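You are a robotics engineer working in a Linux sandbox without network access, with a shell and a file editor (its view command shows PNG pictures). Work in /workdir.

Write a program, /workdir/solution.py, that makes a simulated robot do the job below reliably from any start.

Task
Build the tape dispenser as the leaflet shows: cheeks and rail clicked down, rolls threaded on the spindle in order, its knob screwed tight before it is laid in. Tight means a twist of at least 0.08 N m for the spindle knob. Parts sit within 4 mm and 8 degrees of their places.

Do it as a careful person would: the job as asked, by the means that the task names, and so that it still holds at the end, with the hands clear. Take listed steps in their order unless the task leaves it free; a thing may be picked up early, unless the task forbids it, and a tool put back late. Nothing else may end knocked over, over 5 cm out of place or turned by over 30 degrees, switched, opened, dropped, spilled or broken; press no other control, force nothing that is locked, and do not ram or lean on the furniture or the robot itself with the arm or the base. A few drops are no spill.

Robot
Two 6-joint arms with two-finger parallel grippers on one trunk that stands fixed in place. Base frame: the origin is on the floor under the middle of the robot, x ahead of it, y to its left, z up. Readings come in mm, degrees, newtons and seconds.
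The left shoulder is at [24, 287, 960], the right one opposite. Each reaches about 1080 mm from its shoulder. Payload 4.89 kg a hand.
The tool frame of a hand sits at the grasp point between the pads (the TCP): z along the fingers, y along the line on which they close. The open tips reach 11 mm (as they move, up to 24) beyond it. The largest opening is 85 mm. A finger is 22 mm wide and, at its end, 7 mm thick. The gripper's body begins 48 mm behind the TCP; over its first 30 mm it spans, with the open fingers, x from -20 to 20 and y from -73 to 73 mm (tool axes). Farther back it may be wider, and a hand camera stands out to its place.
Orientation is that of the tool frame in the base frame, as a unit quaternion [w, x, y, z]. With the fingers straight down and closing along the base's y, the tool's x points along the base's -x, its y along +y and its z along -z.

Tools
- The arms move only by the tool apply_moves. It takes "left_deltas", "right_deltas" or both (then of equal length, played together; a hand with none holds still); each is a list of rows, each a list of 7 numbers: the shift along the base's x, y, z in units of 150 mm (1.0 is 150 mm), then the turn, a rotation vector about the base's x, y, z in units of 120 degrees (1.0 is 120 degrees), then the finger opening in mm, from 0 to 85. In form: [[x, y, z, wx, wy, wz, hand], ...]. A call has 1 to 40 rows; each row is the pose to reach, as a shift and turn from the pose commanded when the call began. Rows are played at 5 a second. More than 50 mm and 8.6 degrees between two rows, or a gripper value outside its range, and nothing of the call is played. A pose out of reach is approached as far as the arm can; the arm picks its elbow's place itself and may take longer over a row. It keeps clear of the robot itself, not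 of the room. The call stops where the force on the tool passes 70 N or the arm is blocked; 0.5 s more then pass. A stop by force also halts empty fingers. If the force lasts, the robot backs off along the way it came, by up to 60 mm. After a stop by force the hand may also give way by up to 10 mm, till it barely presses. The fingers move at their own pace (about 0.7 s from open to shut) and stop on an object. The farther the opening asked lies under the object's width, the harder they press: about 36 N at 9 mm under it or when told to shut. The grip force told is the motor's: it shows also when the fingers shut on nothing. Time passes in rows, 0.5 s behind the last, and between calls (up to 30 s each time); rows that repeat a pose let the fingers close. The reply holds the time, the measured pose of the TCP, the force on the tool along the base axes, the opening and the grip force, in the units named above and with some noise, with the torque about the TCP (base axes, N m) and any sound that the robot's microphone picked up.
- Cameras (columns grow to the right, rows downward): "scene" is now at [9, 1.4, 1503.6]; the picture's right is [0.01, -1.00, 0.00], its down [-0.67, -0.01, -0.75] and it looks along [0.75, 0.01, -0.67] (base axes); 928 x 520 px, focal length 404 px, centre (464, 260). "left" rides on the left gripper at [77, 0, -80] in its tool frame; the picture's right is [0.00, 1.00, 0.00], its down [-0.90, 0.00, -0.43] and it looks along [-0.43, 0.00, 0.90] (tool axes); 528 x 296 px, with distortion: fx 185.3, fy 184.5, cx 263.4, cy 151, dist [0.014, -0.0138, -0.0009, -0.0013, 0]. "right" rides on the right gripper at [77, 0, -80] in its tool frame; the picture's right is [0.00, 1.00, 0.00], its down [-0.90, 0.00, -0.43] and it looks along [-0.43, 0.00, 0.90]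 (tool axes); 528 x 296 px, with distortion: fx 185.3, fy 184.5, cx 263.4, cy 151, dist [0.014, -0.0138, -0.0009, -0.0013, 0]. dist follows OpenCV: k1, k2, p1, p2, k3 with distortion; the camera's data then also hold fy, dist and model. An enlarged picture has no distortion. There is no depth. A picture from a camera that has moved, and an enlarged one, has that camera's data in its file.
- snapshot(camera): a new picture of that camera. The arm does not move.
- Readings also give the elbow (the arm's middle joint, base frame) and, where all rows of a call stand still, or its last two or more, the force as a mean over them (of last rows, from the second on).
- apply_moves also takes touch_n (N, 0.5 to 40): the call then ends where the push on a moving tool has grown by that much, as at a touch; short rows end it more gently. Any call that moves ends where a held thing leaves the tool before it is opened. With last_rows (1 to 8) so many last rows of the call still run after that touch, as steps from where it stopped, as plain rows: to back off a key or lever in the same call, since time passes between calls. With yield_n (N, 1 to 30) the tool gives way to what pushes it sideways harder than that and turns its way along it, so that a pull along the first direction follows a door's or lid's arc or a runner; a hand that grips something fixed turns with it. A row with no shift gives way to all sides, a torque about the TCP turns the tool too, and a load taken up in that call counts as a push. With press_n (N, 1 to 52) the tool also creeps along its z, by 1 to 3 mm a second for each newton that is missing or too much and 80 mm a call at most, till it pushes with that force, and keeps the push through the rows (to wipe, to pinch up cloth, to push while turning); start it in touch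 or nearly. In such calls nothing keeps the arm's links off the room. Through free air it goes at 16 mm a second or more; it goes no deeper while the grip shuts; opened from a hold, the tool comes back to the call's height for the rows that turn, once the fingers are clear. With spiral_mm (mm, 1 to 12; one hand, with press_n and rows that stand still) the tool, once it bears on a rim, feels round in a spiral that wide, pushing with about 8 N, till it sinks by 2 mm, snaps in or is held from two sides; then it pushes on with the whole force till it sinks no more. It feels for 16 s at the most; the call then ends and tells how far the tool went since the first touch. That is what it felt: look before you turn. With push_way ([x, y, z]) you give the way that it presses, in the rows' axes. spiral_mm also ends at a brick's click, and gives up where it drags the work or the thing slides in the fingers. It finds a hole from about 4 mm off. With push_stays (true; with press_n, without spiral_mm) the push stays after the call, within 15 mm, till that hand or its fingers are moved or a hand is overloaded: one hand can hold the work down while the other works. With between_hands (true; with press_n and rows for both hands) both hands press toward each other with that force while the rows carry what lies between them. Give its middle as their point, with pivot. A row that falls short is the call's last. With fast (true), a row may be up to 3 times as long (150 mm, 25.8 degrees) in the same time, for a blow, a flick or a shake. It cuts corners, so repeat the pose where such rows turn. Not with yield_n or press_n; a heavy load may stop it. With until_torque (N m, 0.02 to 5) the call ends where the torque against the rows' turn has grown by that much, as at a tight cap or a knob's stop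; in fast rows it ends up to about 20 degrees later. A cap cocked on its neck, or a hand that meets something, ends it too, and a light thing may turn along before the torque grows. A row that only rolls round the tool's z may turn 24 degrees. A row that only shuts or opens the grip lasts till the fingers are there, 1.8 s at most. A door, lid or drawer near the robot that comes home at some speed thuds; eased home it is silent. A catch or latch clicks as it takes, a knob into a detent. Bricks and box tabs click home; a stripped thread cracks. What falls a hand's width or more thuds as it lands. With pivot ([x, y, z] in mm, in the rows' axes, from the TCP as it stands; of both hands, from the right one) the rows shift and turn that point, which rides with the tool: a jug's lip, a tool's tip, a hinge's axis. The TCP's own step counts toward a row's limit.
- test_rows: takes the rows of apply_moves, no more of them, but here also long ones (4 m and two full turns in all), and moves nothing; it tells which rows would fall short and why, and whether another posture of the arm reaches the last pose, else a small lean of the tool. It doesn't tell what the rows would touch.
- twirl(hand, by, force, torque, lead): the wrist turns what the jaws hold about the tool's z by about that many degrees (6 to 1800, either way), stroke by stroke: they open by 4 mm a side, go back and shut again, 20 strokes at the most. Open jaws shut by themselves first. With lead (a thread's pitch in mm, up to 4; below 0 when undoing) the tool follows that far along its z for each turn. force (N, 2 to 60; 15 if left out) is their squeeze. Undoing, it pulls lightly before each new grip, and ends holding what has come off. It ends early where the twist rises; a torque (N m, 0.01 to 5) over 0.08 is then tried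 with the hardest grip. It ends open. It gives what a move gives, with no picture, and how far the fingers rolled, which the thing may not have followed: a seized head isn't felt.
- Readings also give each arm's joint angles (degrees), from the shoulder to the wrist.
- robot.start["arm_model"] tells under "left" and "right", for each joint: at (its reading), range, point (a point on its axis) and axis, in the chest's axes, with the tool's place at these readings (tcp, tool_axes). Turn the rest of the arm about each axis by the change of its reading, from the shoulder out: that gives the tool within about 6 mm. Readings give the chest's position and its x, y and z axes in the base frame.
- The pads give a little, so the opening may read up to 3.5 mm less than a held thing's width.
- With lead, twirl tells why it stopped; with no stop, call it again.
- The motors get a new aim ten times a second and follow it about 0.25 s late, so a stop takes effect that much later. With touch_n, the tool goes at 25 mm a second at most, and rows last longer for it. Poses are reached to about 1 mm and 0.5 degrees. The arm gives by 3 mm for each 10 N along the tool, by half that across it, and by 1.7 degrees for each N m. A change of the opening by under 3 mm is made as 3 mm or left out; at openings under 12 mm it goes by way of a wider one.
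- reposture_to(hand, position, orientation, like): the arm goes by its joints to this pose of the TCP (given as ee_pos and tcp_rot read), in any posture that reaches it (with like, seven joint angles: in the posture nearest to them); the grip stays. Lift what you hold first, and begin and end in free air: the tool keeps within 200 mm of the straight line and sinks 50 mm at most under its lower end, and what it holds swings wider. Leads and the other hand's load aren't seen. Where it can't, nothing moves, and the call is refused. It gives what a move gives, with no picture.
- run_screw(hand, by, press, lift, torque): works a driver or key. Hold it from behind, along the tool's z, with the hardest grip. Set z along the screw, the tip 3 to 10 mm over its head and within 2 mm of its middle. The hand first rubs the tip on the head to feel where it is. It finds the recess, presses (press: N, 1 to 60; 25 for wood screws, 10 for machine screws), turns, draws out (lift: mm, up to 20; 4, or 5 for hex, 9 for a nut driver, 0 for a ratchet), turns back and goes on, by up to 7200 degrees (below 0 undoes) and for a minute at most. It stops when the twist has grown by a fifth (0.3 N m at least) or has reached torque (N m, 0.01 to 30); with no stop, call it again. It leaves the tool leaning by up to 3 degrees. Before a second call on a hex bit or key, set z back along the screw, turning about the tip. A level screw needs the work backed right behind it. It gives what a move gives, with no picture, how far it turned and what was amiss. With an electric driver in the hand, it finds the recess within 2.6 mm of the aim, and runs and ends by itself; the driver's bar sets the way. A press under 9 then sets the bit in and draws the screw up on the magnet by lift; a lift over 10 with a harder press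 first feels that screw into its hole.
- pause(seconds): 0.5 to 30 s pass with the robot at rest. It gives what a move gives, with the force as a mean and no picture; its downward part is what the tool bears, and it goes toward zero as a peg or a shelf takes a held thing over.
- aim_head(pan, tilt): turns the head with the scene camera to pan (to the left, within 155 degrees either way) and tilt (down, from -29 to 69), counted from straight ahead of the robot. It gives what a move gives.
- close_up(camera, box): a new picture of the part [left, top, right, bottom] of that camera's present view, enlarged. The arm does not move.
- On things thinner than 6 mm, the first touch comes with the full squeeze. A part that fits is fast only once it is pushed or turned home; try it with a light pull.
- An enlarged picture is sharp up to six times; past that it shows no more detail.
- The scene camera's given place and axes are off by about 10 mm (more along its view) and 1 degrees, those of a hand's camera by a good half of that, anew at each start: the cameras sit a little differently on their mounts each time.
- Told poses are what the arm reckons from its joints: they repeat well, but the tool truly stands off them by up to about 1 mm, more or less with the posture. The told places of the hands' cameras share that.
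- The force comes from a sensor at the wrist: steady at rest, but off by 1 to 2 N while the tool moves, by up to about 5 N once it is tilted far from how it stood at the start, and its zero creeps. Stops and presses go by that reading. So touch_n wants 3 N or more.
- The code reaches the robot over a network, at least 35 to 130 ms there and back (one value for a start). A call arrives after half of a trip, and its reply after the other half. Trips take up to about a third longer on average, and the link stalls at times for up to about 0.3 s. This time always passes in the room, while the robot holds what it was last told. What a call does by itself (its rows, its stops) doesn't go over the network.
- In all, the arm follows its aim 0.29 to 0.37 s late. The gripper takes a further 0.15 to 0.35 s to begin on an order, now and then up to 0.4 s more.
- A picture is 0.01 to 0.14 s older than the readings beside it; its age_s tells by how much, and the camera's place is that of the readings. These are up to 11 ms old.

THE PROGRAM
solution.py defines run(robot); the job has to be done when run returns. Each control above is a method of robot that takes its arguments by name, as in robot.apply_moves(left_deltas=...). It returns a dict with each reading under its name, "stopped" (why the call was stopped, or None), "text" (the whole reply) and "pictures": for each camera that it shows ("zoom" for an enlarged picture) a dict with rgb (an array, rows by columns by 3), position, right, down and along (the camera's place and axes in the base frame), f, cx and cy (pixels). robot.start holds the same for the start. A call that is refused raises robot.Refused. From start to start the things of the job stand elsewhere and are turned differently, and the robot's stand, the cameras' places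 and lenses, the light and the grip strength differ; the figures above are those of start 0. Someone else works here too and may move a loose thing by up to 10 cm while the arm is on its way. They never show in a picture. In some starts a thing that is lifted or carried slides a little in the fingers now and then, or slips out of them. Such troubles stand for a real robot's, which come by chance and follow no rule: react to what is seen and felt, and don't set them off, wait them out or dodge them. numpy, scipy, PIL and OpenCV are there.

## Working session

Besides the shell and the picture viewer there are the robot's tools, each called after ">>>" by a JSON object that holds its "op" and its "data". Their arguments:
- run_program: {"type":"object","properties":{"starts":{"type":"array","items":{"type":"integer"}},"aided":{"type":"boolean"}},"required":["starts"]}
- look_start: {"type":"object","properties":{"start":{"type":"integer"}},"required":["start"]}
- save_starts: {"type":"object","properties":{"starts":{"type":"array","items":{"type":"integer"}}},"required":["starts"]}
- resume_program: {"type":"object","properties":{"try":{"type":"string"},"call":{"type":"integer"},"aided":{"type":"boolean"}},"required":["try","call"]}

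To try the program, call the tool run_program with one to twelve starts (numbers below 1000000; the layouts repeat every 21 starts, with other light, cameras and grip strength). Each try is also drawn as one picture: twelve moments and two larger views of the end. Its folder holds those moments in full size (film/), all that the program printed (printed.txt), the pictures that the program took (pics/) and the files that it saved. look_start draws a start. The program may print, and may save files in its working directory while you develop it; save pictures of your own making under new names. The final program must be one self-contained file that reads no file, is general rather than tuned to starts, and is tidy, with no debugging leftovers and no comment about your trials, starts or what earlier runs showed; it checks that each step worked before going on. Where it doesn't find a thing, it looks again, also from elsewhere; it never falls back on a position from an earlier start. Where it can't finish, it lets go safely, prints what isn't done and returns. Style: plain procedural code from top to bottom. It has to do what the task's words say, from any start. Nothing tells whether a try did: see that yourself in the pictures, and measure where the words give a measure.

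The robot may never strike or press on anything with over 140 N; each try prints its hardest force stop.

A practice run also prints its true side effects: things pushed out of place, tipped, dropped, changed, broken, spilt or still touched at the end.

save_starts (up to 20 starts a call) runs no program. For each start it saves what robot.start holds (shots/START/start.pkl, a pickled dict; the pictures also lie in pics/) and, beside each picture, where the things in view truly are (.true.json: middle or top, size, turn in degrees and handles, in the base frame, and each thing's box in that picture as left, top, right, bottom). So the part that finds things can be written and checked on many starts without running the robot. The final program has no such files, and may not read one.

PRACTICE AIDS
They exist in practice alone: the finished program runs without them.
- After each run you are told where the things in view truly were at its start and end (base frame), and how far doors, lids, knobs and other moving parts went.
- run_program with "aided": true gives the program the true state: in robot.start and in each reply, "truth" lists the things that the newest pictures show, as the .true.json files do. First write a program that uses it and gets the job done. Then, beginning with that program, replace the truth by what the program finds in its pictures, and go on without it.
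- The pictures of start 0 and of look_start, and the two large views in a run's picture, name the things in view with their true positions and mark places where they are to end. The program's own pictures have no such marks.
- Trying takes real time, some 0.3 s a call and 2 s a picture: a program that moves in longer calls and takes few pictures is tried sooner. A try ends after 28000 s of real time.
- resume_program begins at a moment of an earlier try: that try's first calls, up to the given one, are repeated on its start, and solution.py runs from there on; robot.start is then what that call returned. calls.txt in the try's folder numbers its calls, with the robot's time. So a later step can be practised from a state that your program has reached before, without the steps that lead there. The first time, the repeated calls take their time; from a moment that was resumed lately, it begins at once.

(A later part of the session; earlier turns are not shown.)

```bash
cd /workdir && cat src/30_arm.py src/40_motion.py
```

```text
# ---------------------------------------------------------------- the arms and what they could hit

SHOULDER = np.array([60.0, 420.0, 960.0])
MIRROR = {"left": np.eye(4), "right": np.diag([1.0, -1.0, 1.0, 1.0])}
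JOINT_LOW = np.array([-165, -90, 14, -60, 22, -170])
JOINT_HIGH = np.array([165, 107, 158, 267, 158, 170])
PARKED = np.array([-8.0, -22.0, 112.0, 90.0, 90.0, -8.0])
HAND_CAMERA = shift(77, 0, -80) @ turn(Y, -25.5) @ turn(Z, 90)
CLUTTER_CORNER = np.array([-400.0, -700.0, 0.0])
CLUTTER_CELL = 8.0


def arm_at(hand, joints):
    """For rows of six joint angles: the tool's poses, and the middles and radii of balls that fill the links."""
    pan, lift, bend, pitch, yaw, roll = np.radians(np.atleast_2d(joints)).T[..., None]
    out = np.cos(pan) * X - np.sin(pan) * Y
    side = np.sin(pan) * X + np.cos(pan) * Y
    shoulder = SHOULDER - 138 * side
    elbow = shoulder + 425 * (np.sin(lift) * out + np.cos(lift) * Z)
    wrist = elbow + 131 * side + 392 * (np.sin(lift + bend) * out + np.cos(lift + bend) * Z)
    link = np.cos(lift + bend - pitch) * out - np.sin(lift + bend - pitch) * Z
    z = np.sin(yaw) * np.cross(side, link) - np.cos(yaw) * side
    x = np.sin(roll) * np.cross(z, link) - np.cos(roll) * link
    bent, flange = wrist - 127 * side, wrist - 127 * side + 100 * link
    tools = np.tile(np.eye(4), (len(z), 1, 1))
    tools[:, :3] = np.stack([x, np.cross(z, x), z, flange + 242 * z], -1)
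    limbs = [(shoulder, elbow, 6, 75), (elbow + 131 * side, wrist, 8, 54), (wrist + 22 * side, bent, 4, 54),
             (bent - 22 * link, flange, 3, 54), (flange - 22 * z, flange + 40 * z, 2, 54)]
    middles = np.concatenate([np.linspace(start, end, count, axis=1) for start, end, count, _ in limbs], 1)
    radii = np.concatenate([np.full(count, radius) for _, _, count, radius in limbs])
    return MIRROR[hand] @ tools @ MIRROR[hand], middles @ MIRROR[hand][:3, :3], radii


def joints_for(hand, tools):
    """Joint angles for tool poses, elbow up and wrist unflipped; not-a-number where out of reach."""
    tools = MIRROR[hand] @ np.reshape(tools, (-1, 4, 4)) @ MIRROR[hand]
    x, z = tools[:, :3, 0], tools[:, :3, 2]
    flange = tools[:, :3, 3] - 242 * z - SHOULDER
    with np.errstate(invalid="ignore"):
        pan = -np.arctan2(flange[:, 1], flange[:, 0]) - np.arcsin(134 / np.hypot(flange[:, 0], flange[:, 1]))
        out = np.outer(np.cos(pan), X) - np.outer(np.sin(pan), Y)
        side = np.cross(Z, out)
        link = unit(np.cross(z, side))
        wrist = flange - 100 * link
        ahead, height = (wrist * out).sum(1), wrist[:, 2]
        bend = np.arccos((ahead ** 2 + height ** 2 - 425 ** 2 - 392 ** 2) / (2 * 425 * 392))
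        lift = np.arctan2(ahead, height) - np.arctan2(392 * np.sin(bend), 425 + 392 * np.cos(bend))
        pitch = (lift + bend + np.arctan2(link[:, 2], (link * out).sum(1)) + 1.35) % (2 * np.pi) - 1.35
        yaw = np.arccos(-(z * side).sum(1))
        roll = np.arctan2((x * np.cross(z, link)).sum(1), -(x * link).sum(1))
    return np.degrees(np.column_stack([pan, lift, bend, pitch, yaw, roll]))


def joint_room(joints):
    """How far the nearest joint is from its limit; below zero where a pose is out of reach."""
    return np.nan_to_num(np.minimum(joints - JOINT_LOW, JOINT_HIGH - joints).min(-1), nan=-99.0)


def tip_reach(opening):
    """How far the fingertips stand beyond the tool's grasp point."""
    return np.sqrt(57 ** 2 - (opening / 2 - 5.5) ** 2) - 32.4


@lru_cache(None)
def gripper_balls(opening):
    """Rows of x, y, z and radius in the tool's frame; the first 30 fill the pads."""
    tip, half = tip_reach(opening), opening / 2
    swing = np.radians(46 * (1 - opening / 85) - 7)
    knuckle = (30.6 + 31.7 * np.cos(swing), -83.5 + 31.7 * np.sin(swing))
    chain = [(30.6, -83.5), knuckle, (half + 25.7, tip - 51), (half + 9, tip - 30)]
    links = np.vstack([np.linspace(start, end, 4)[:3] for start, end in zip(chain, chain[1:])]
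                      + [np.linspace((17, -70), (half + 9, tip - 45), 3)])
    pads = [(x, half + 3.5, tip - back, 3.5) for x in (-7.5, 0, 7.5) for back in (3.5, 10, 17, 24, 31)]
    rest = [(x, half + 6.8, tip - back, 6.8) for x in (-5, 5) for back in (13, 22, 31)]
    rest += [(x, y, z, 9.5) for x in (-11, 11) for y, z in links] + [(0, 15, -69, 21)]
    body = [(*point, 21) for point in ring(22, -94, 18)] + [(0, 0, z, 45) for z in (-115, -145, -175)]
    body += [(-42, 0, -92, 19), (-42, 0, -110, 19), (55, 0, -100, 21), (78, 0, -97, 24)]
    pads, rest = np.array(pads), np.array(rest)
    return np.vstack([pads, pads * [1, -1, 1, 1], rest, rest * [1, -1, 1, 1], body])


def robot_balls(hand, tools, opening, load=None):
    """Middles and radii of balls that fill an arm, its gripper and its load, for each tool pose."""
    balls = gripper_balls(round(opening))
    if load:
        points = place(load.grip, skin(kind_of(load.name), 9.0)[0])
        balls = np.vstack([balls, np.column_stack([points, np.zeros(len(points))])])
    _, links, radii = arm_at(hand, np.nan_to_num(joints_for(hand, tools)))
    middles = np.concatenate([place(np.reshape(tools, (-1, 4, 4)), balls[:, :3]), links], 1)
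    return middles, np.concatenate([balls[:, 3], radii])


def robot_now(job, hand):
    middles, radii = robot_balls(hand, job.tool[hand], job.opening[hand], job.load[hand])
    return middles[0], radii


def room_at(job, points, skip=()):
    """Distance from points to the nearest thing on the table, the table itself or the wall."""
    room, spare = np.full(len(points), 200.0), {"leaflet": 0 if job.cramped else 6, "wall": 30}
    for name, pose in job.things.items():
        kind = kind_of(name)
        if name in skip:
            continue
        near = slice(None)
        if kind not in ("table", "wall", "leaflet"):
            near = np.abs(points - pose[:3, 3]).max(1) < 260
        room[near] = np.minimum(room[near], distance_to(kind, pose, points[near]) - spare.get(kind, 0))
    if job.clutter is not None:
        cells = (place(inverse(job.things["table"]), points) - CLUTTER_CORNER) / CLUTTER_CELL
        room = np.minimum(room, ndimage.map_coordinates(job.clutter, cells.T, order=1, cval=200.0))
    return room


def clearance(job, hand, tools, opening, load=None, skip=(), alone=False):
    """For each tool pose, how far the arm and its load keep from all else; below zero if it can't be taken."""
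    tools = np.reshape(tools, (-1, 4, 4))
    clear = np.full(len(tools), -99.0)
    reached = np.flatnonzero(joint_room(joints_for(hand, tools)) > 0)
    others, other_radii = robot_now(job, OTHER[hand])
    for batch in np.array_split(reached, len(reached) // 100 + 1) if len(reached) else []:
        middles, radii = robot_balls(hand, tools[batch], opening, load)
        points = middles.reshape(-1, 3)
        room = room_at(job, points, skip)
        trunk = np.hypot(np.maximum(points[:, 0] - 60, 0), np.maximum(np.abs(points[:, 1]) - 60, 0)) - 90
        room = np.where(trunk < 100, np.minimum(room, trunk), room)
        if not alone:
            near = np.flatnonzero((cdist(points, others[::8]).min(1) < 260))
            room[near] = np.minimum(room[near], (cdist(points[near], others) - other_radii).min(1))
        clear[batch] = (room.reshape(len(batch), -1) - radii).min(1)
    return clear


# ---------------------------------------------------------------- moving

def note(job, reply):
    """Keeps a reply's readings."""
    job.reply = reply
    for hand in HANDS:
        w, x, y, z = reply[hand + "_tcp_rot"]
        job.tool[hand] = shift(*reply[hand + "_ee_pos"])
        job.tool[hand][:3, :3] = Rotation.from_quat([x, y, z, w]).as_matrix()
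        job.opening[hand] = float(np.clip(reply[hand + "_finger_gap"], 0, 85))
    return reply


def send(job, hand, tools, **options):
    """Plays tool poses as the rows of one call."""
    moves, spins = step_between(job.tool[hand], np.reshape(tools, (-1, 4, 4)))
    rows = np.column_stack([moves / 150, spins / 120, np.full(len(moves), job.asked[hand])])
    return note(job, job.robot.apply_moves(**{hand + "_deltas": rows.tolist()}, **options))


def paced(path, pace):
    """Poses along a path, at most `pace` mm from each other, closer together at both ends."""
    distances, angles = apart(path[:-1], path[1:])
    spent = np.append(0, np.cumsum(np.maximum(distances / pace, angles / min(7.5, pace / 3)) + 1e-6))
    ramp = min(2.0, spent[-1] / 2)
    times = np.linspace(0, spent[-1] + 2 * ramp, int(spent[-1] + 2 * ramp) + 2)[1:]
    eased = np.interp(times, [0, ramp, 2 * ramp, times[-1] - 2 * ramp + 1e-9, times[-1] - ramp, times[-1]],
                      [0, ramp / 4, ramp, spent[-1] - ramp, spent[-1] - ramp / 4, spent[-1]])
    poses = []
    for position in np.interp(eased, spent, np.arange(len(path))):
        index = min(int(position), len(path) - 2)
        move, spin = step_between(path[index], path[index + 1])
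        pose = turn(spin, position - index) @ path[index]
        pose[:3, 3] = path[index, :3, 3] + (position - index) * move
        poses.append(pose)
    return np.array(poses)


def follow(job, hand, path, pace=40.0, **options):
    """Moves along a path and checks that the tool got there."""
    poses = paced(path, pace)
    for batch in np.array_split(poses, len(poses) // 39 + 1):
        if send(job, hand, [*batch, batch[-1]], **options)["stopped"]:
            raise Setback(f"the {hand} arm was stopped: {job.reply['stopped']}")
    distance, angle = apart(job.tool[hand], path[-1])
    if distance > 6 or angle > 4:
        raise Setback(f"the {hand} arm fell short by {distance:.0f} mm and {angle:.0f} degrees")


def glide(job, hand, goal, pace=15.0):
    follow(job, hand, straight(job.tool[hand], goal), pace)


def set_fingers(job, hand, opening):
    job.asked[hand] = float(np.clip(opening, 0, 85))
    return send(job, hand, [job.tool[hand]] * 2)


def arc(hand, start, end, height):
    """A way that turns the wrist as its joints would, while the tool rises to a height and goes straight across."""
    first, last = joints_for(hand, np.array([start, end]))
    length = np.linalg.norm(end[:3, 3] - start[:3, 3])
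    shares = np.linspace(0, 1, int(max(length / 14, np.abs(last - first).max() / 3)) + 2)[:, None]
    across = arm_at(hand, first + shares * (last - first))[0]
    if height is not None:
        across[:, :3, 3] = start[:3, 3] + shares * (end[:3, 3] - start[:3, 3])
        across[:, 2, 3] = np.maximum(across[:, 2, 3], height)
    return np.concatenate([straight(start, across[0], 10), across[1:-1], straight(across[-1], end, 10)])


def passable(job, hand, path, margin, skip=()):
    """Whether a path keeps a margin from everything; near its ends it may keep as little as they do."""
    joints = joints_for(hand, path)
    if joint_room(joints).min() < -3 or np.abs(np.diff(joints, axis=0)).max() > 20:
        return False
    clear = clearance(job, hand, path, job.opening[hand], job.load[hand], skip)
    gone = np.append(0, np.cumsum(apart(path[:-1], path[1:])[0]))
    wanted = np.minimum(clear[0] + 0.15 * gone, clear[-1] + 0.15 * (gone[-1] - gone)) - 1.5
    return bool(np.all(clear >= np.minimum(wanted, margin)))


def find_way(job, hand, goal):
    """A free path for the tool. A load is carried as low as it can be."""
    start, table = job.tool[hand], job.things["table"][2, 3]
    heights = [table + rise for rise in (0, 60, 90, 120, 160, 200, 250, 320)]
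    ways = heights + [None] if job.load[hand] else [None] + heights
    for height in ways:
        path = arc(hand, start, goal, height)
        if passable(job, hand, path, 14):
            return path
    chance = np.random.default_rng(0)
    halfway = joints_for(hand, np.array([start, goal])).mean(0)
    stops = arm_at(hand, halfway + chance.normal(0, [14, 14, 18, 30, 25, 50], (400, 6)))[0]
    stops = stops[clearance(job, hand, stops, job.opening[hand], job.load[hand]) > 25]
    detours = apart(start, stops)[0] + apart(goal, stops)[0]
    for stop in stops[np.argsort(detours)][:80:2]:
        for height in (None, table + 120):
            path = np.concatenate([arc(hand, start, stop, height), arc(hand, stop, goal, height)])
            if passable(job, hand, path, 10):
                return path
    raise Setback(f"no free way for the {hand} arm")


def travel(job, hand, goal):
    follow(job, hand, find_way(job, hand, goal), 30.0 if job.load[hand] else 45.0)


def park(job, hand):
    """Takes an arm out of the head camera's way, swung outward where there is room for that."""
    goal, wide = arm_at(hand, [PARKED, PARKED + [-28, 8, -6, 2, 0, -28]])[0]
    if clearance(job, hand, wide, 85)[0] > 95:
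        goal = wide
    if apart(job.tool[hand], goal)[0] > 10:
        travel(job, hand, goal)
```

```bash
cd /workdir && cat src/50_vision.py src/55_search.py
```

```text
# ---------------------------------------------------------------- pictures

PICTURE_SIZE = {"scene": (928, 520), "left": (528, 296), "right": (528, 296)}
FLAT = np.eye(6)[:, [0, 1, 5]]
FREE = np.eye(6)


def told_pose(picture):
    told = shift(*picture["position"])
    told[:3, :3] = Rotation.from_matrix(np.column_stack([picture[axis] for axis in ("right", "down", "along")])).as_matrix()
    return told


def whole_view(job, camera):
    """What a camera would see now: its pose and lens, and the robot and its loads in front of it."""
    lens = job.lenses[camera]
    arms = [robot_balls(hand, job.tool[hand], job.opening[hand]) for hand in HANDS]
    return SimpleNamespace(camera=camera, told=told_pose(lens) if camera == "scene" else job.tool[camera] @ HAND_CAMERA,
                           f=lens["f"], centre=np.array([lens["cx"], lens["cy"]]), size=np.array(PICTURE_SIZE[camera]),
                           balls=np.vstack([np.column_stack([middles[0], radii]) for middles, radii in arms]),
                           loads={load.name: job.tool[hand] @ load.grip for hand, load in job.load.items() if load})


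def as_view(job, camera, picture):
    view = whole_view(job, camera)
    view.told, view.f, view.centre = told_pose(picture), picture["f"], np.array([picture["cx"], picture["cy"]])
    view.rgb, view.maps = np.asarray(picture["rgb"], np.float32), {}
    view.size = np.array(view.rgb.shape[1::-1])
    return view


def eye_of(job, view):
    return view.told @ job.mounts[view.camera]


def project(view, eye, points):
    """Pixels and depths of points."""
    local = (points - eye[:3, 3]) @ eye[:3, :3]
    depth = np.maximum(local[..., 2], 1.0)
    return view.centre + view.f * local[..., :2] / depth[..., None], depth


def in_picture(view, pixels, border=2):
    return np.all((pixels > border) & (pixels < view.size - 1 - border), -1)


def sample(image, pixels):
    """An image's values at rows of pixels."""
    pixels = np.asarray(pixels, np.float32)
    return cv2.remap(image, pixels[..., 0], pixels[..., 1], cv2.INTER_LINEAR, borderMode=cv2.BORDER_REPLICATE)


def close_up(job, camera, points):
    """An enlarged picture that holds these points."""
    whole = whole_view(job, camera)
    size = whole.size
    pixels = np.clip(project(whole, eye_of(job, whole), points)[0], 0, size)
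    half = size / 2 * np.clip((np.ptp(pixels, axis=0) / size).max(), 1 / 6, 0.98)
    middle = np.clip((pixels.min(0) + pixels.max(0)) / 2, half + 1, size - half - 1)
    reply = job.robot.close_up(camera=camera, box=np.append(middle - half, middle + half).tolist())
    return as_view(job, camera, reply["pictures"]["zoom"])


def picture_of(job, camera, kind, pose, margin):
    points = place(pose, skin(kind, 9.0)[0])
    return close_up(job, camera, np.vstack([points + margin * way for way in (X, -X, Y, -Y)]))


# ---------------------------------------------------------------- fitting a shape to the edges in a picture

def edges_of(kind, pose, eye, spacing):
    """Points on a thing's edges and round outlines, with their directions, in the thing's frame."""
    points, ways = [], []
    for solid in SHAPES[kind]:
        sides = list(zip(solid.outline, np.roll(solid.outline, -1, 0)))
        if solid.round:
            x, y, _ = place(inverse(pose @ solid.frame), eye[:3, 3])
            rings = [ring(radius, height, spacing) for radius, height in solid.outline if radius > 0]
            pieces = [(circle, unit(np.cross(Z, circle))) for circle in rings]
            lines = []
            for ((radius, low), (upper, high)), sign in product(sides, (-1, 1)):
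                if 0 < radius == upper < np.hypot(x, y) and low < high:
                    angle = np.arctan2(y, x) + sign * np.arccos(radius / np.hypot(x, y))
                    lines.append([(radius * np.cos(angle), radius * np.sin(angle), z) for z in (low, high)])
        else:
            heights, pieces = (solid.low[2], solid.high[2]), []
            lines = [((*start, z), (*end, z)) for start, end in sides for z in heights]
            lines += [[(*corner, z) for z in heights] for corner in solid.outline]
        for start, end in lines:
            line = along_line(start, end, spacing)
            pieces.append((line, np.tile(unit(np.subtract(end, start)), (len(line), 1))))
        points += [place(solid.frame, piece) for piece, _ in pieces]
        ways += [way @ solid.frame[:3, :3].T for _, way in pieces]
    return np.vstack(points), np.vstack(ways)


def hidden_by(kind, pose, eye, points):
    """Which points a thing hides from the camera."""
    rays, hidden = unit(eye[:3, 3] - points), np.zeros(len(points), bool)
    for index, solid in enumerate(SHAPES[kind]):
        frame = inverse(pose @ solid.frame)
        starts, ways = place(frame, points), rays @ frame[:3, :3].T + 1e-9
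        bounds = np.sort([(solid.low - starts) / ways, (solid.high - starts) / ways], 0)
        enter, leave = np.maximum(bounds[0].max(1), 0.0), bounds[1].min(1)
        crossing = np.flatnonzero((leave > enter + 0.5) & ~hidden)
        lengths = np.linspace(enter[crossing], leave[crossing], 26, axis=1)[:, 1:-1, None]
        inner = (starts[crossing, None] + lengths * ways[crossing, None]).reshape(-1, 3)
        flat = np.column_stack([np.hypot(*inner[:, :2].T), inner[:, 2]]) if solid.round else inner[:, :2]
        hidden[crossing] = (outline_distance(solid.outline, flat, solid.round) < -0.03).reshape(-1, 24).any(1)
    return hidden


def behind_robot(view, eye, points):
    balls = view.balls[np.linalg.norm(view.balls[:, :3] - eye[:3, 3], axis=1) > view.balls[:, 3] + 12]
    rays, towards = points - eye[:3, 3], balls[:, :3] - eye[:3, 3]
    lengths = np.linalg.norm(rays, axis=1, keepdims=True)
    ahead = (rays / lengths) @ towards.T
    return np.any(((towards ** 2).sum(1) - ahead ** 2 < balls[:, 3] ** 2) & (ahead > 0) & (ahead < lengths), 1)


def in_sight(job, view, name, pose, points):
    """Which points of a thing show in a picture: not hidden by itself, by another thing or by the robot."""
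    eye = eye_of(job, view)
    seen = in_picture(view, project(view, eye, points)[0]) & ~behind_robot(view, eye, points)
    for other, at in {**job.things, **view.loads, name: pose}.items():
        if kind_of(other) not in ("table", "wall"):
            seen[seen] = ~hidden_by(kind_of(other), at, eye, points[seen])
    return seen


def smoothed(view, blur):
    key = ("smooth", round(blur, 1))
    if key not in view.maps:
        view.maps[key] = cv2.GaussianBlur(np.log(view.rgb + 40), (0, 0), key[1])
    return view.maps[key]


def edges_across(job, view, name, pose, reach):
    """For each model edge point in sight: the picture's edges on a line across it, up to `reach` mm either way."""
    kind, eye = kind_of(name), eye_of(job, view)
    local, ways = edges_of(kind, pose, eye, max(2.0, np.ptp(bounds_of(kind), axis=0).max() / 70))
    seen = in_sight(job, view, name, pose, place(pose, local))
    local, ways = local[seen], ways[seen] @ pose[:3, :3].T
    if len(local) < 12:
        return None
    points = place(pose, local)
    pixels, depth = project(view, eye, points)
    along = unit(project(view, eye, points + 0.1 * ways)[0] - pixels)
    normals, scale = along[:, ::-1] * [1, -1], view.f / depth
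    pitch = max(0.5, reach * np.median(scale) / 24)
    offsets = pitch * np.arange(-26, 27)
    image = smoothed(view, max(0.7, pitch, 0.12 * np.median(scale)))
    lines = pixels[:, None] + offsets[:, None] * normals[:, None]
    half = np.maximum(0.7 * scale, 1.5)[:, None, None] * along[:, None]
    colours = np.mean([sample(image, lines + share * half) for share in (-1, -0.5, 0, 0.5, 1)], 0)
    slope = np.linalg.norm(colours[:, 2:] - colours[:, :-2], axis=2)
    before, here, after = slope[:, :-2], slope[:, 1:-1], slope[:, 2:]
    fine = (before - after) / np.minimum(before - 2 * here + after, -1e-9) / 2
    usual = max(0.5 * np.median(slope.max(1)), 0.02)
    strength = np.where((here > before) & (here >= after), here ** 2 / (here ** 2 + usual ** 2), 0)
    return SimpleNamespace(view=view, local=local, pixels=pixels, normals=normals, scale=scale, strength=strength,
                           pitch=pitch, offsets=offsets[2:-2] + pitch * np.clip(fine, -0.5, 0.5))


def match(found, moved, width):
    """The offset of the picture's edge that lies nearest to each moved model point, and the trust in it."""
    width = np.maximum(width * found.scale, 0.9)[:, None]
    weights = found.strength * np.exp(-0.5 * ((found.offsets - moved[:, None]) / width) ** 2)
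    sharp = weights ** 2 + 1e-12
    return (sharp * found.offsets).sum(1) / sharp.sum(1), weights.max(1)


def likeliest_change(sightings, reach):
    """Of many small changes of a thing's pose, the one that brings most of its edges onto edges of the pictures."""
    rates = np.vstack([found.rates / found.scale[:, None] for found in sightings])
    trials = np.random.default_rng(0).uniform(-1, 1, (200 * rates.shape[1] ** 2, rates.shape[1]))
    trials[0] = 0
    changes = trials * np.minimum(0.55 * reach / np.sqrt(np.mean(rates ** 2, 0) + 1e-9), 2.5 * reach)
    scores = -0.015 * len(rates) * (trials ** 2).sum(1)
    for found in sightings:
        steps = np.arange(-27, 28)
        trusts = np.array([match(found, np.full(len(found.rates), step * found.pitch), reach / 6)[1] for step in steps])
        moved = np.clip(np.round(changes @ found.rates.T / found.pitch), -27, 27).astype(int) + 27
        scores += trusts[moved, np.arange(len(found.rates))].sum(1)
    return changes[scores.argmax()]


def fit(job, views, name, pose, reach, freedom=FLAT):
    """Moves a thing's model onto the pictures' edges. The columns of `freedom` are the shifts and turns
    about its middle, along the base axes, that it may make. Also tells what share of its edges were found."""
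    for reach in np.maximum([reach, reach / 2.5, reach / 6], 1.5):
        middle = place(pose, middle_of(kind_of(name)))
        sightings = [found for found in (edges_across(job, view, name, pose, reach) for view in views) if found]
        if not sightings:
            return SimpleNamespace(pose=pose, support=0.0, sightings=[])
        for found in sightings:
            eye, points = eye_of(job, found.view), place(pose, found.local)
            moves = [place(nudge(0.01 * way), points - middle) + middle for way in freedom.T]
            found.rates = np.column_stack([100 * ((project(found.view, eye, move)[0] - found.pixels)
                                                  * found.normals).sum(1) for move in moves])
        change = likeliest_change(sightings, reach)
        for width in np.geomspace(reach / 4, max(reach / 8, 0.3), 5):
            normal, pull = np.eye(len(change)) * 0.5 / reach ** 2, np.zeros(len(change))
            for found in sightings:
                found.aim, found.trust = match(found, found.rates @ change, width)
                weighted = found.rates.T * found.trust / (found.scale ** 2 + 4)
                normal, pull = normal + weighted @ found.rates, pull + weighted @ found.aim
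            change = np.linalg.solve(normal, pull)
        pose = shift(*middle) @ nudge(freedom @ change) @ shift(*-middle) @ pose
    support = np.concatenate([match(found, found.rates @ change, 0.4 * reach)[1] for found in sightings]).mean()
    return SimpleNamespace(pose=pose, support=support, sightings=sightings)


# ---------------------------------------------------------------- searching a picture for a thing

# hue, its spread and the least saturation
WOOD = (36, 11, 0.22)
ANY_COLOUR = (0, 180, 0.15)
TINTS = {"base": (17, 8, 0.3), "roll pink": (345, 20, 0.12), "roll orange": (26, 9, 0.25), "roll yellow": (49, 9, 0.2),
         "roll green": (112, 24, 0.15), "roll teal": (174, 20, 0.15), "roll purple": (282, 22, 0.15)}


def blocked_by_robot(job, view):
    if "robot" not in view.maps:
        mask = np.zeros(view.rgb.shape[:2], np.uint8)
        pixels, depths = project(view, eye_of(job, view), view.balls[:, :3])
        for pixel, depth, radius in zip(pixels, depths, view.balls[:, 3]):
            if depth > radius + 25:
                cv2.circle(mask, np.round(pixel).astype(int).tolist(), int(radius * view.f / depth + 1), 1, -1)
        view.maps["robot"] = mask > 0
    return view.maps["robot"]


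def edge_field(job, view, blur):
    """Per pixel, how surely an edge runs close by, as a vector at twice the angle of the edge's normal."""
    key = ("edges", round(blur))
    if key not in view.maps:
        blur = max(key[1], 1)
        fine = max(0.7, blur / 3)
        dy, dx = np.gradient(smoothed(view, fine), axis=(0, 1))
        tensor = np.dstack([(dx * dx - dy * dy).sum(2), (2 * dx * dy).sum(2), (dx * dx + dy * dy).sum(2)])
        tensor[blocked_by_robot(job, view)] = 0
        tensor = cv2.GaussianBlur(tensor, (0, 0), blur)
        view.maps[key] = tensor[..., :2] / (tensor[..., 2:] + 0.006 / (fine * blur))
    return view.maps[key]


def on_table(job, view, height=0.0):
    """Per pixel, where its ray meets the level of the table, in the table's frame."""
    eye = inverse(job.things["table"]) @ eye_of(job, view)
    rows, columns = np.indices(view.rgb.shape[:2], np.float32)
    rays = np.dstack([(columns - view.centre[0]) / view.f, (rows - view.centre[1]) / view.f, np.ones_like(rows)])
    rays = rays @ eye[:3, :3].T
    return eye[:3, 3] + rays * ((height - eye[2, 3]) / np.minimum(rays[..., 2:], -1e-3))


def over_table(points, inset):
    """For points in the table's frame: whether they are that far within its edges."""
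    return np.all(np.abs(points[..., :2]) < bounds_of("table")[1, :2] - inset, -1)


def colours(job, view):
    """Hue, saturation and brightness, with the bare table taken as white."""
    if "colours" not in view.maps:
        rgb = cv2.GaussianBlur(view.rgb, (0, 0), 1.0) + 4
        white = np.full(3, np.percentile(rgb, 90))
        if "table" in job.things:
            top = rgb[over_table(on_table(job, view), 20) & ~blocked_by_robot(job, view)][::7]
            if len(top) > 500:
                greyness = top.min(1) / top.max(1)
                white = np.median(top[greyness >= np.percentile(greyness, 60)], 0)
        view.maps["colours"] = cv2.split(cv2.cvtColor((rgb / white).astype(np.float32), cv2.COLOR_RGB2HSV))
    return view.maps["colours"]


def ramp(values, none, full):
    return np.clip((values - none) / (full - none), 0, 1)


def hue_gap(hue, other):
    return np.abs((hue - other + 180) % 360 - 180)


def likeness(job, view, name):
    """Per pixel, how well its colour suits a thing, from 0 to 1."""
    if name not in view.maps:
        hue, saturation, brightness = colours(job, view)
        if kind_of(name) in ("table", "leaflet"):
            like = ramp(saturation, 0.4, 0.1) * ramp(brightness, 0.1, 0.25)
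        elif name == "knob":
            like = ramp(brightness, 0.65, 0.3) * ramp(saturation, 0.5, 0.35)
        else:
            middle, spread, least = TINTS.get(name, WOOD)
            like = ramp(hue_gap(hue, middle), 2 * spread, spread) * ramp(saturation, least / 2.5, least)
        view.maps[name] = np.where(blocked_by_robot(job, view), 0.3, like).astype(np.float32)
    return view.maps[name]


def probes(kind, pose, eye):
    """Where to test a picture for a thing: points on its visible edges with their directions, points that
    show its colour, and points just beside its outline."""
    size = np.ptp(bounds_of(kind), axis=0).max()
    local, ways = edges_of(kind, pose, eye, max(6.0, size / 22))
    edges, ways = place(pose, local), ways @ pose[:3, :3].T
    seen = ~hidden_by(kind, pose, eye, edges)
    edges, ways = edges[seen], ways[seen]
    points, coloured = skin(kind, max(7.0, size // 12))
    inner = place(pose, points[coloured][::coloured.sum() // 90 + 1])
    aside = max(5.0, size / 25) * unit(np.cross(ways, edges - eye[:3, 3]))
    outer = np.vstack([edges + aside, edges - aside])
    outer = outer[~hidden_by(kind, pose, eye, outer + size * unit(outer - eye[:3, 3]))]
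    return edges, ways, inner[~hidden_by(kind, pose, eye, inner)], outer


def rate_poses(job, view, name, rests, spots, grain):
    """Rates each resting pose at each spot by the edges and colours that the picture shows there."""
    kind, eye = kind_of(name), eye_of(job, view)
    size = np.ptp(bounds_of(kind), axis=0).max()
    field = edge_field(job, view, 0.6 * grain * view.f / np.median(project(view, eye, spots)[1]))
    like = likeness(job, view, name)
    ratings = np.zeros((len(spots), len(rests)))
    groups = np.unique(spots // max(150, size), axis=0, return_inverse=True)[1].ravel()
    for group, (index, rest) in product(range(groups.max() + 1), enumerate(rests)):
        centre = spots[groups == group].mean(0)
        moves = spots[groups == group, None] - centre
        edges, ways, inner, outer = probes(kind, shift(*centre) @ rest, eye)
        edges, ahead, inner, outer = [project(view, eye, points + moves)[0]
                                      for points in (edges, edges + ways, inner, outer)]
        dx, dy = np.moveaxis(unit(ahead - edges), -1, 0)
        agreement = (sample(field, edges) * np.stack([dy * dy - dx * dx, -2 * dx * dy], -1)).sum(-1)
        ratings[groups == group, index] = ((agreement * in_picture(view, edges)).mean(1)
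                                           + 0.7 * (sample(like, inner) * in_picture(view, inner)).mean(1)
                                           - 0.7 * sample(like, outer).mean(1))
    return ratings


def colour_merit(job, view, name, pose):
    """How much more a thing's place shows its colour than the picture around it does."""
    kind, eye = kind_of(name), eye_of(job, view)
    shares = []
    for points in probes(kind, pose, eye)[2:]:
        points = points[in_sight(job, view, name, pose, points)]
        if len(points) < 8:
            return 0.0
        shares.append(sample(likeness(job, view, name), project(view, eye, points)[0][None]).mean())
    return max(shares[0] - 0.7 * shares[1], 0.0)


def appraise(job, view, name, pose, reach, freedom=FLAT):
    found = fit(job, [view], name, pose, reach, freedom)
    found.merit = found.support * colour_merit(job, view, name, found.pose)
    return found


def search(job, view, name, rests, spots, grain, count):
    """Fits a thing at the few best rated places; the best fit comes first."""
    finds = []
    ratings = rate_poses(job, view, name, rests, spots, grain) if len(spots) else np.zeros((1, 1))
    while len(finds) < count and ratings.max() > 0.25:
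        spot, rest = np.unravel_index(ratings.argmax(), ratings.shape)
        finds.append(appraise(job, view, name, shift(*spots[spot]) @ rests[rest], 1.5 * grain))
        alike = apart(np.array(rests), rests[rest])[1] < 25
        ratings[np.ix_(np.linalg.norm(spots - spots[spot], axis=1) < 5 * grain, alike)] = 0
    return sorted(finds, key=lambda found: -found.merit)


def grid(xs, ys, step, height=0.0):
    xs, ys = np.meshgrid(np.arange(xs[0], xs[1] + 1, step), np.arange(ys[0], ys[1] + 1, step))
    return np.column_stack([xs.ravel(), ys.ravel(), np.full(xs.size, height)])


def settled(kind, way):
    """A thing turned a given way, resting on a level surface with its middle over the origin."""
    corners = place(way, bounds_of(kind))
    return shift(*-corners.mean(0)[:2], -corners[:, 2].min()) @ way


def resting_poses(kind, toppled):
    """The poses in which a thing can rest: as it is handed out, or all others."""
    step = int(np.clip(800 / np.ptp(bounds_of(kind), axis=0).max(), 5, 15))
    return [turn(Z, yaw) @ settled(kind, way) for way, span in (RESTS[kind][1:] if toppled else RESTS[kind][:1])
            for yaw in range(0, span, step)]


def likely_spots(job, view, name, spots, rise):
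    """The spots that are in the picture, not taken by another thing, and where a thing's colour shows."""
    eye = eye_of(job, view)
    pixels, depths = project(view, eye, spots + rise * Z)
    window = int(44 * view.f / np.median(depths)) | 1
    amount = sample(cv2.blur(likeness(job, view, name), (window, window)), pixels[:, None])[:, 0]
    spots = spots[in_picture(view, pixels) & (amount > 0.1)]
    for other, pose in job.things.items():
        if other != name and kind_of(other) not in ("table", "wall"):
            spots = spots[distance_to(kind_of(other), pose, spots + 8 * Z) > 5]
    return spots
```

```bash
cd /workdir && cat src/60_look.py
```

```text
# ---------------------------------------------------------------- finding things

DOWN = turn(Y, 180)
SURE = 0.2


def table_height(job):
    return job.things["table"][2, 3]


def find_furniture(job):
    """Finds the table with the wall behind it and the leaflets on it. Returns their edges in the picture."""
    view = as_view(job, "scene", job.robot.snapshot(camera="scene")["pictures"]["scene"])
    spots = grid((400, 1300), (-700, 900), 25, TABLE_HEIGHT)
    finds = search(job, view, "table", [turn(Z, yaw) for yaw in range(-75, 76, 3)], spots, 25, 1)
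    if not finds:
        raise Setback("no table is in sight")
    table = job.things["table"] = job.things["wall"] = finds[0].pose
    for hand in HANDS:
        park(job, hand)
    view = as_view(job, "scene", job.robot.snapshot(camera="scene")["pictures"]["scene"])
    square = shift(*-table[:3, 3]) @ table
    spots, sightings = place(table, grid((-150, 200), (-800, 800), 10)), []
    for name in LEAFLETS:
        finds = search(job, view, name, [square @ turn(Z, yaw) for yaw in range(-12, 13, 4)], spots, 10, 4)
        if not finds:
            raise Setback("the leaflets are not in sight")
        job.things[name] = finds[0].pose
        sightings += [(name, found) for found in finds[0].sightings]
        spots = spots[np.linalg.norm(spots - finds[0].pose[:3, 3], axis=1) > 400]
    sideways = np.mean([place(inverse(table), job.things[name][:3, 3])[1] for name in LEAFLETS])
    job.things["table"] = job.things["wall"] = table @ shift(0, sideways, 0)
    return view, sightings


def find_table_edges(job, view):
    """Settles where the table ends; this takes a head camera whose mount is known."""
    table = job.things["table"]
    rests = [shift(*-table[:3, 3]) @ table @ turn(Z, yaw) for yaw in np.arange(-2.5, 2.6, 0.5)]
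    for found in search(job, view, "table", rests, place(table, grid((-66, 66), (-42, 42), 6)), 6, 1):
        job.things["table"] = job.things["wall"] = found.pose


def table_pictures(job):
    """Close-ups from the head, each with the spots on its third of the table."""
    pictures = []
    for middle in (-460, 0, 460):
        corners = list(product((-330, 300), (middle - 300, middle + 300), (0, 60)))
        view = close_up(job, "scene", place(job.things["table"], corners))
        pictures.append((view, place(job.things["table"], grid((-320, 300), (middle - 240, middle + 240), 4))))
    return pictures


def best_find(job, name, pictures, toppled=False):
    """The likeliest place of a part in pictures, each given with the spots to try; None if there is none."""
    rests, finds = resting_poses(kind_of(name), toppled), []
    for view, spots in pictures:
        spots = likely_spots(job, view, name, spots, place(rests[0], middle_of(kind_of(name)))[2] + 4)
        finds += search(job, view, name, rests, spots, 4, 4)
    return max(finds, key=lambda found: found.merit, default=None)


def spots_round(point, radius, height):
    spots = grid((-radius, radius), (-radius, radius), 4)
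    return spots[np.linalg.norm(spots, axis=1) <= radius] + [*point[:2], height]


def centre_of(job, name):
    return place(job.things[name], middle_of(kind_of(name)))


def map_clutter(job, view):
    """Maps whatever else stands on the table, as far as its outline in the picture could reach."""
    _, saturation, brightness = colours(job, view)
    contrast = np.linalg.norm(np.gradient(smoothed(view, 1.0), axis=(0, 1)), axis=(0, 3))
    odd = ((saturation > 0.3) | (contrast > 0.12)) & over_table(on_table(job, view), 25)
    eye, known = eye_of(job, view), np.zeros(odd.shape, np.uint8)
    for name, pose in job.things.items():
        for solid in SHAPES[kind_of(name)] if kind_of(name) not in ("table", "wall") else []:
            corners = place(pose @ solid.frame, list(product(*zip(solid.low - 9, solid.high + 9))))
            cv2.fillConvexPoly(known, cv2.convexHull(np.round(project(view, eye, corners)[0]).astype(np.int32)), 1)
    odd = ndimage.binary_opening(ndimage.binary_closing(odd & (known == 0)), iterations=2)
    odd = ndimage.binary_dilation(odd, iterations=2) | blocked_by_robot(job, view)
    cells = np.moveaxis(np.indices((100, 175, 30)), 0, -1) * CLUTTER_CELL + CLUTTER_CORNER
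    pixels = project(view, eye, place(job.things["table"], cells))[0]
    taken = sample(odd.astype(np.float32), pixels.reshape(100, -1, 2)).reshape(cells.shape[:3]) > 0.5
    taken = np.logical_and.accumulate(taken & over_table(cells, 25) & (cells[..., 2] < 125), axis=2)
    job.clutter = (ndimage.distance_transform_edt(~taken) - 0.5) * CLUTTER_CELL if taken.any() else None


def looking_poses(point, distances, pitches):
    """Tool poses from which the hand's camera sees a point clear of the fingers."""
    return np.array([shift(*point) @ turn(Z, yaw) @ turn(Y, pitch) @ DOWN @ shift(-15, 0, -distance)
                     for yaw, pitch, distance in product(range(0, 360, 15), pitches, distances)])


def go_and_look(job, points, distances, rate):
    """Takes the empty hand that can best see some points there, and returns a picture of them or None.
    `rate` tells how good a view would be, below zero for useless."""
    poses, options = looking_poses(points.mean(0), distances, range(-60, 61, 15)), []
    for hand in [hand for hand in HANDS if not job.load[hand]]:
        joints = joints_for(hand, poses)
        effort = np.abs(joints - joints_for(hand, job.tool[hand])).sum(1) / 3000
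        easy = [index for index in np.argsort(effort) if joint_room(joints[index]) > 8]
        easy = np.array(easy, int)[clearance(job, hand, poses[easy], 85) > 45]
        for index in easy[::len(easy) // 40 + 1]:
            worth = rate(whole_view(supposing(job, tool={hand: poses[index]}), hand))
            options += [(worth - effort[index] + waver(job), hand, poses[index])] if worth > 0 else []
    if not options:
        return None
    _, hand, pose = max(options, key=lambda option: option[0])
    park(job, OTHER[hand])
    travel(job, hand, pose)
    return close_up(job, hand, points)


def find_again(job, name, view, radius, twist):
    """Looks for a thing near its known place, turned by at most `twist`; None if it isn't there."""
    pose, middle = job.things[name], centre_of(job, name) * [1, 1, 0]
    rests = [turn(Z, yaw) @ shift(*-middle) @ pose for yaw in np.arange(-twist, twist + 1, 5)]
    finds = search(job, view, name, rests, spots_round(middle, radius, 0), 4, 2) + [appraise(job, view, name, pose, 4)]
    best = max(finds, key=lambda found: found.merit * (1 - min(apart(found.pose, pose)[0], 20) / 150))
    return best if best.merit > SURE / 2 and best.support > 0.27 else None


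def find_in(job, view, name):
    """Notes where a hand's picture shows a thing, and returns how far that is from where it was thought to be."""
    before = centre_of(job, name)
    is_round = SHAPES[kind_of(name)][0].round and abs(job.things[name][2, 2]) > 0.9
    found = find_again(job, name, view, 12, 0 if is_round else 5)
    job.log.append((name, [view], job.things[name], found.pose if found else job.things[name], dict(SHAPES)))
    if found is None:
        job.last_seen[name] = before
        raise Setback(f"the {name} is not where it was")
    job.things[name] = found.pose
    print("look", name, np.round(centre_of(job, name) - before, 1)[:2], round(found.merit, 2))
    return np.linalg.norm(centre_of(job, name) - before)


def look_again(job, hand, name):
    return find_in(job, picture_of(job, hand, kind_of(name), job.things[name], 20), name)


def rail_holes_down(job):
    """Looks at one of the rail's two narrow sides, and turns its pose so that the holes are on its underside."""
    pose = job.things["rail"]
    flip = shift(z=24) @ turn(Y, 180)
    sides = [pose, pose @ flip]
    lines = np.array([[(x + step, 0, -0.1) for step in np.arange(-9, 9.1, 0.5)] for x in (-30, 30)])

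    def sight(view, side):
        points = place(side, lines.reshape(-1, 3))
        facing = unit(side[:3, 3] - eye_of(job, view)[:3, 3]) @ side[:3, 2]
        return min(facing, 0.7) * in_sight(job, view, "rail", pose, points[::4]).mean() - 0.25

    view = go_and_look(job, points_round(centre_of(job, "rail"), 65), (110, 170, 250),
                       lambda view: max(sight(view, side) for side in sides))
    if view is None:
        return False
    side = max(sides, key=lambda side: sight(view, side))
    find_in(job, view, "rail")
    side = job.things["rail"] @ inverse(pose) @ side
    brightness = sample(view.rgb, project(view, eye_of(job, view), place(side, lines))[0]).sum(2)
    darkness = np.sort(brightness[:, 10:-10], 1)[:, :6].mean(1) / np.median(brightness[:, np.r_[:8, -8:0]], 1)
    print("holes", np.round(darkness, 2))
    job.log.append(("rail", [view], pose, job.things["rail"], dict(SHAPES)))
    job.things["rail"] = side if darkness.mean() < 0.72 else side @ flip
    park(job, view.camera)
    return True


def right_way_round(job, views, pose):
    """The base's outline suits two poses; in the true one the pale pegs show against its dark top."""
    pegs, paleness = np.array([(x, y, BASE_TOP + z) for x, y in PEGS for z in (5, 8)]), []
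    for way in (pose, pose @ turn(Z, 180)):
        paleness.append(sum(sample(smoothed(view, 0.7), project(view, eye_of(job, view), place(way, pegs))[0][None]).sum()
                            for view in views))
    return pose @ turn(Z, 180 * np.argmax(paleness))


def adjust_cameras(job, sightings, widths):
    """Finds how the cameras sit on their mounts, together with the table's height and the places of the things
    that they saw. `sightings` holds pairs of a thing's name and its edges in one picture; a sighting that
    misses by more than the width of a round counts for little in that round."""
    cameras, names = list(job.mounts), sorted({name for name, _ in sightings})
    leeway = np.concatenate([[6, 6, 8, 0.7, 0.7, 0.7] * len(cameras), [30, 30, 5] * len(names), [10]])

    def unpack(values):
        moves = values[6 * len(cameras):-1].reshape(-1, 3)
        return ({camera: job.mounts[camera] @ nudge(six) for camera, six in zip(cameras, values[:18].reshape(-1, 6))},
                {name: shift(x, y, values[-1]) @ job.things[name] @ turn(job.things[name][2, :3], yaw)
                 for name, (x, y, yaw) in zip(names, moves)})

    def misses(values):
        mounts, poses = unpack(values)
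        parts = []
        for name, found in sightings:
            eye = found.view.told @ mounts[found.view.camera]
            moved = project(found.view, eye, place(poses[name], found.local))[0] - found.pixels
            parts.append(((moved * found.normals).sum(1) - found.aim) * found.trust / np.hypot(found.scale, 1.7))
        return parts

    def weighted(values, weights):
        return np.concatenate([values / leeway] + [weight * miss for weight, miss in zip(weights, misses(values))])

    values = np.zeros(len(leeway))
    for width in widths:
        weights = [np.sqrt(200 / len(miss)) / (1 + np.mean(miss ** 2) / width ** 2) for miss in misses(values)]
        values = least_squares(weighted, values, loss="soft_l1", x_scale=leeway, max_nfev=8, args=[weights]).x
    job.mounts, poses = unpack(values)
    job.things = {name: poses.get(name, shift(z=values[-1]) @ pose) for name, pose in job.things.items()}
    for view in [job.overview] + [found.view for _, found in sightings]:
        view.maps.clear()


def calibrate(job, sightings):
    """Looks at a few parts from several sides with each hand, to learn how the three cameras sit."""
    parts = [name for name in PARTS if name in job.things]
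    middle = np.median([centre_of(job, name) for name in parts], 0)
    targets = sorted([name for name in parts if name not in ("knob", "roll pink")],
                     key=lambda name: np.linalg.norm(centre_of(job, name) - middle))[:4]
    views, radius = [], 70
    for hand in HANDS:
        poses = np.concatenate([looking_poses(middle - [back, 0, 0], (200, 260), (-30, 0, 30)) for back in (0, 90)])
        poses = poses[(poses[:, 2, 3] > table_height(job) + 190) & (joint_room(joints_for(hand, poses)) > 10)]
        poses = poses[clearance(job, hand, poses, 85) > 60]
        if len(poses) < 4:
            raise Setback(f"the {hand} hand finds no places to look from")
        chosen = [poses[apart(poses, DOWN)[1].argmin()]]
        while len(chosen) < 4:
            chosen.append(poses[np.min([apart(poses, pose)[1] for pose in chosen], 0).argmax()])
        for pose in chosen[:1] + sorted(chosen[1:], key=lambda pose: -abs(joints_for(hand, pose)[0, 5])):
            travel(job, hand, pose)
            views.append(close_up(job, hand, np.array([centre_of(job, name) + radius * way
                                                       for name in targets for way in (X, -X, Y, -Y)])))
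        park(job, hand)
    job.views = views
    solve_cameras(job, views, sightings)


def solve_cameras(job, views, sightings):
    rising = np.eye(6)[:, [0, 1, 2, 5]]
    for radius, widths in ((60, (12, 6, 3, 1.5, 0.7)), (8, (1.5, 0.7, 0.4))):
        close = []
        for view, name in product(views, [name for name in PARTS if name in job.things]):
            if in_picture(view, project(view, eye_of(job, view), centre_of(job, name))[0], 20):
                found = find_again(job, name, view, radius, 0)
                close += [(name, edges) for edges in fit(job, [view], name, found.pose, 4, rising).sightings] if found else []
        print(len(close))
        adjust_cameras(job, sightings + close, widths)


def share_in_sight(job, view, name, focus=None):
    """How much of the side that a thing turns to the camera is not hidden; with a focus, what is near it counts most."""
    edges = probes(kind_of(name), job.things[name], eye_of(job, view))[0]
    weights = None if focus is None else np.exp(-np.linalg.norm(edges - focus, axis=1) / 30)
    return np.average(in_sight(job, view, name, job.things[name], edges), weights=weights)


def points_round(point, radius):
    return np.vstack([point + ring(radius, height, radius) for height in (0, 40)])


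def in_its_seat(job, view, name):
    """A part that slipped out over its seat may have dropped into it. Returns its pose there, or None."""
    if name not in job.seats or job.seats[name][0] not in job.things:
        return None
    host, seat = job.seats[name]
    found = appraise(job, view, name, job.things[host] @ raised(seat, 4), 10, np.eye(6)[:, [2]])
    return found.pose if found.merit > SURE else None


def adopt(job, name, pictures):
    """Looks for a missing part in pictures, and notes where it is."""
    for toppled in (False, True):
        found = best_find(job, name, pictures, toppled) if RESTS[kind_of(name)][toppled:] else None
        if found and found.merit > SURE:
            print("found", name, toppled, np.round(found.pose[:3, 3]), round(found.merit, 2))
            views = [edges.view for edges in found.sightings]
            job.things[name] = right_way_round(job, views, found.pose) if name == "base" else found.pose
            return
    for view, _ in pictures:
        pose = in_its_seat(job, view, name)
        if pose is not None:
            job.things[name] = pose
            return


def hunt(job, name):
    """Looks for a part that the head can't see with the hands' cameras, from where it was last outward."""
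    known = np.median([centre_of(job, other) for other in PARTS if other in job.things], 0)
    last = np.append(job.last_seen.get(name, known)[:2], table_height(job))
    points = place(job.things["table"], grid((-220, 20), (-500, 500), 200))
    for point in [last, last, *points[np.argsort(np.linalg.norm(points - last, axis=1))][:8]]:
        spots = spots_round(point, 150, table_height(job))
        spots = spots[over_table(place(inverse(job.things["table"]), spots), -25)]
        unseen = spots[::40] + 12 * Z
        for view, _ in job.searched:
            unseen = unseen[~in_sight(job, view, "table", job.things["table"], unseen)]
        if len(unseen) or not job.searched:
            view = go_and_look(job, points_round(point, 150), (220, 320),
                               lambda view: in_sight(job, view, "table", job.things["table"], unseen).mean())
            if view:
                job.searched.append((view, spots))
                adopt(job, name, job.searched[-1:])
        if name in job.things:
            return


def take_stock(job):
    """Checks from the head that the loose parts lie where they were, and looks for those that don't."""
    for hand in HANDS:
        park(job, hand)
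    pictures = table_pictures(job)
    for name in [name for name in job.loose if name in job.things]:
        view = max([view for view, _ in pictures], key=lambda view: share_in_sight(job, view, name))
        found = find_again(job, name, view, 4, 0)
        shifted = found is None or apart(found.pose, job.things[name])[0] > 8
        if shifted and (name in job.last_seen or share_in_sight(job, view, name) > 0.7):
            print("gone", name)
            job.last_seen[name] = job.things.pop(name)[:3, 3]
    for name in job.loose:
        if name not in job.things:
            adopt(job, name, pictures)
    job.searched = []
    for name in job.loose:
        if name not in job.things and job.searched:
            adopt(job, name, job.searched)
        if name not in job.things:
            hunt(job, name)
    job.last_seen = {name: point for name, point in job.last_seen.items() if name not in job.things}
    for hand in HANDS:
        park(job, hand)


def survey(job):
    """Finds all that the job needs, and learns how the cameras sit."""
    for hand in HANDS:
        follow(job, hand, arc(hand, job.tool[hand], arm_at(hand, PARKED)[0][0], None), 45.0)
    job.overview, sightings = find_furniture(job)
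    pictures = table_pictures(job)
    for name in PARTS:
        found = best_find(job, name, pictures)
        print(name[-5:], found and '%.2f/%.2f' % (found.support, found.merit), end=' ')
        if found and found.merit > SURE:
            if name == "base":
                view = found.sightings[0].view
                found = fit(job, [view], name, right_way_round(job, [view], found.pose), 3)
            job.things[name] = found.pose
            sightings += [(name, edges) for edges in found.sightings]
    job.debug = pictures, sightings
    job.before = dict(job.things)
    calibrate(job, sightings)
    find_table_edges(job, job.overview)
    map_clutter(job, job.overview)
    take_stock(job)
```

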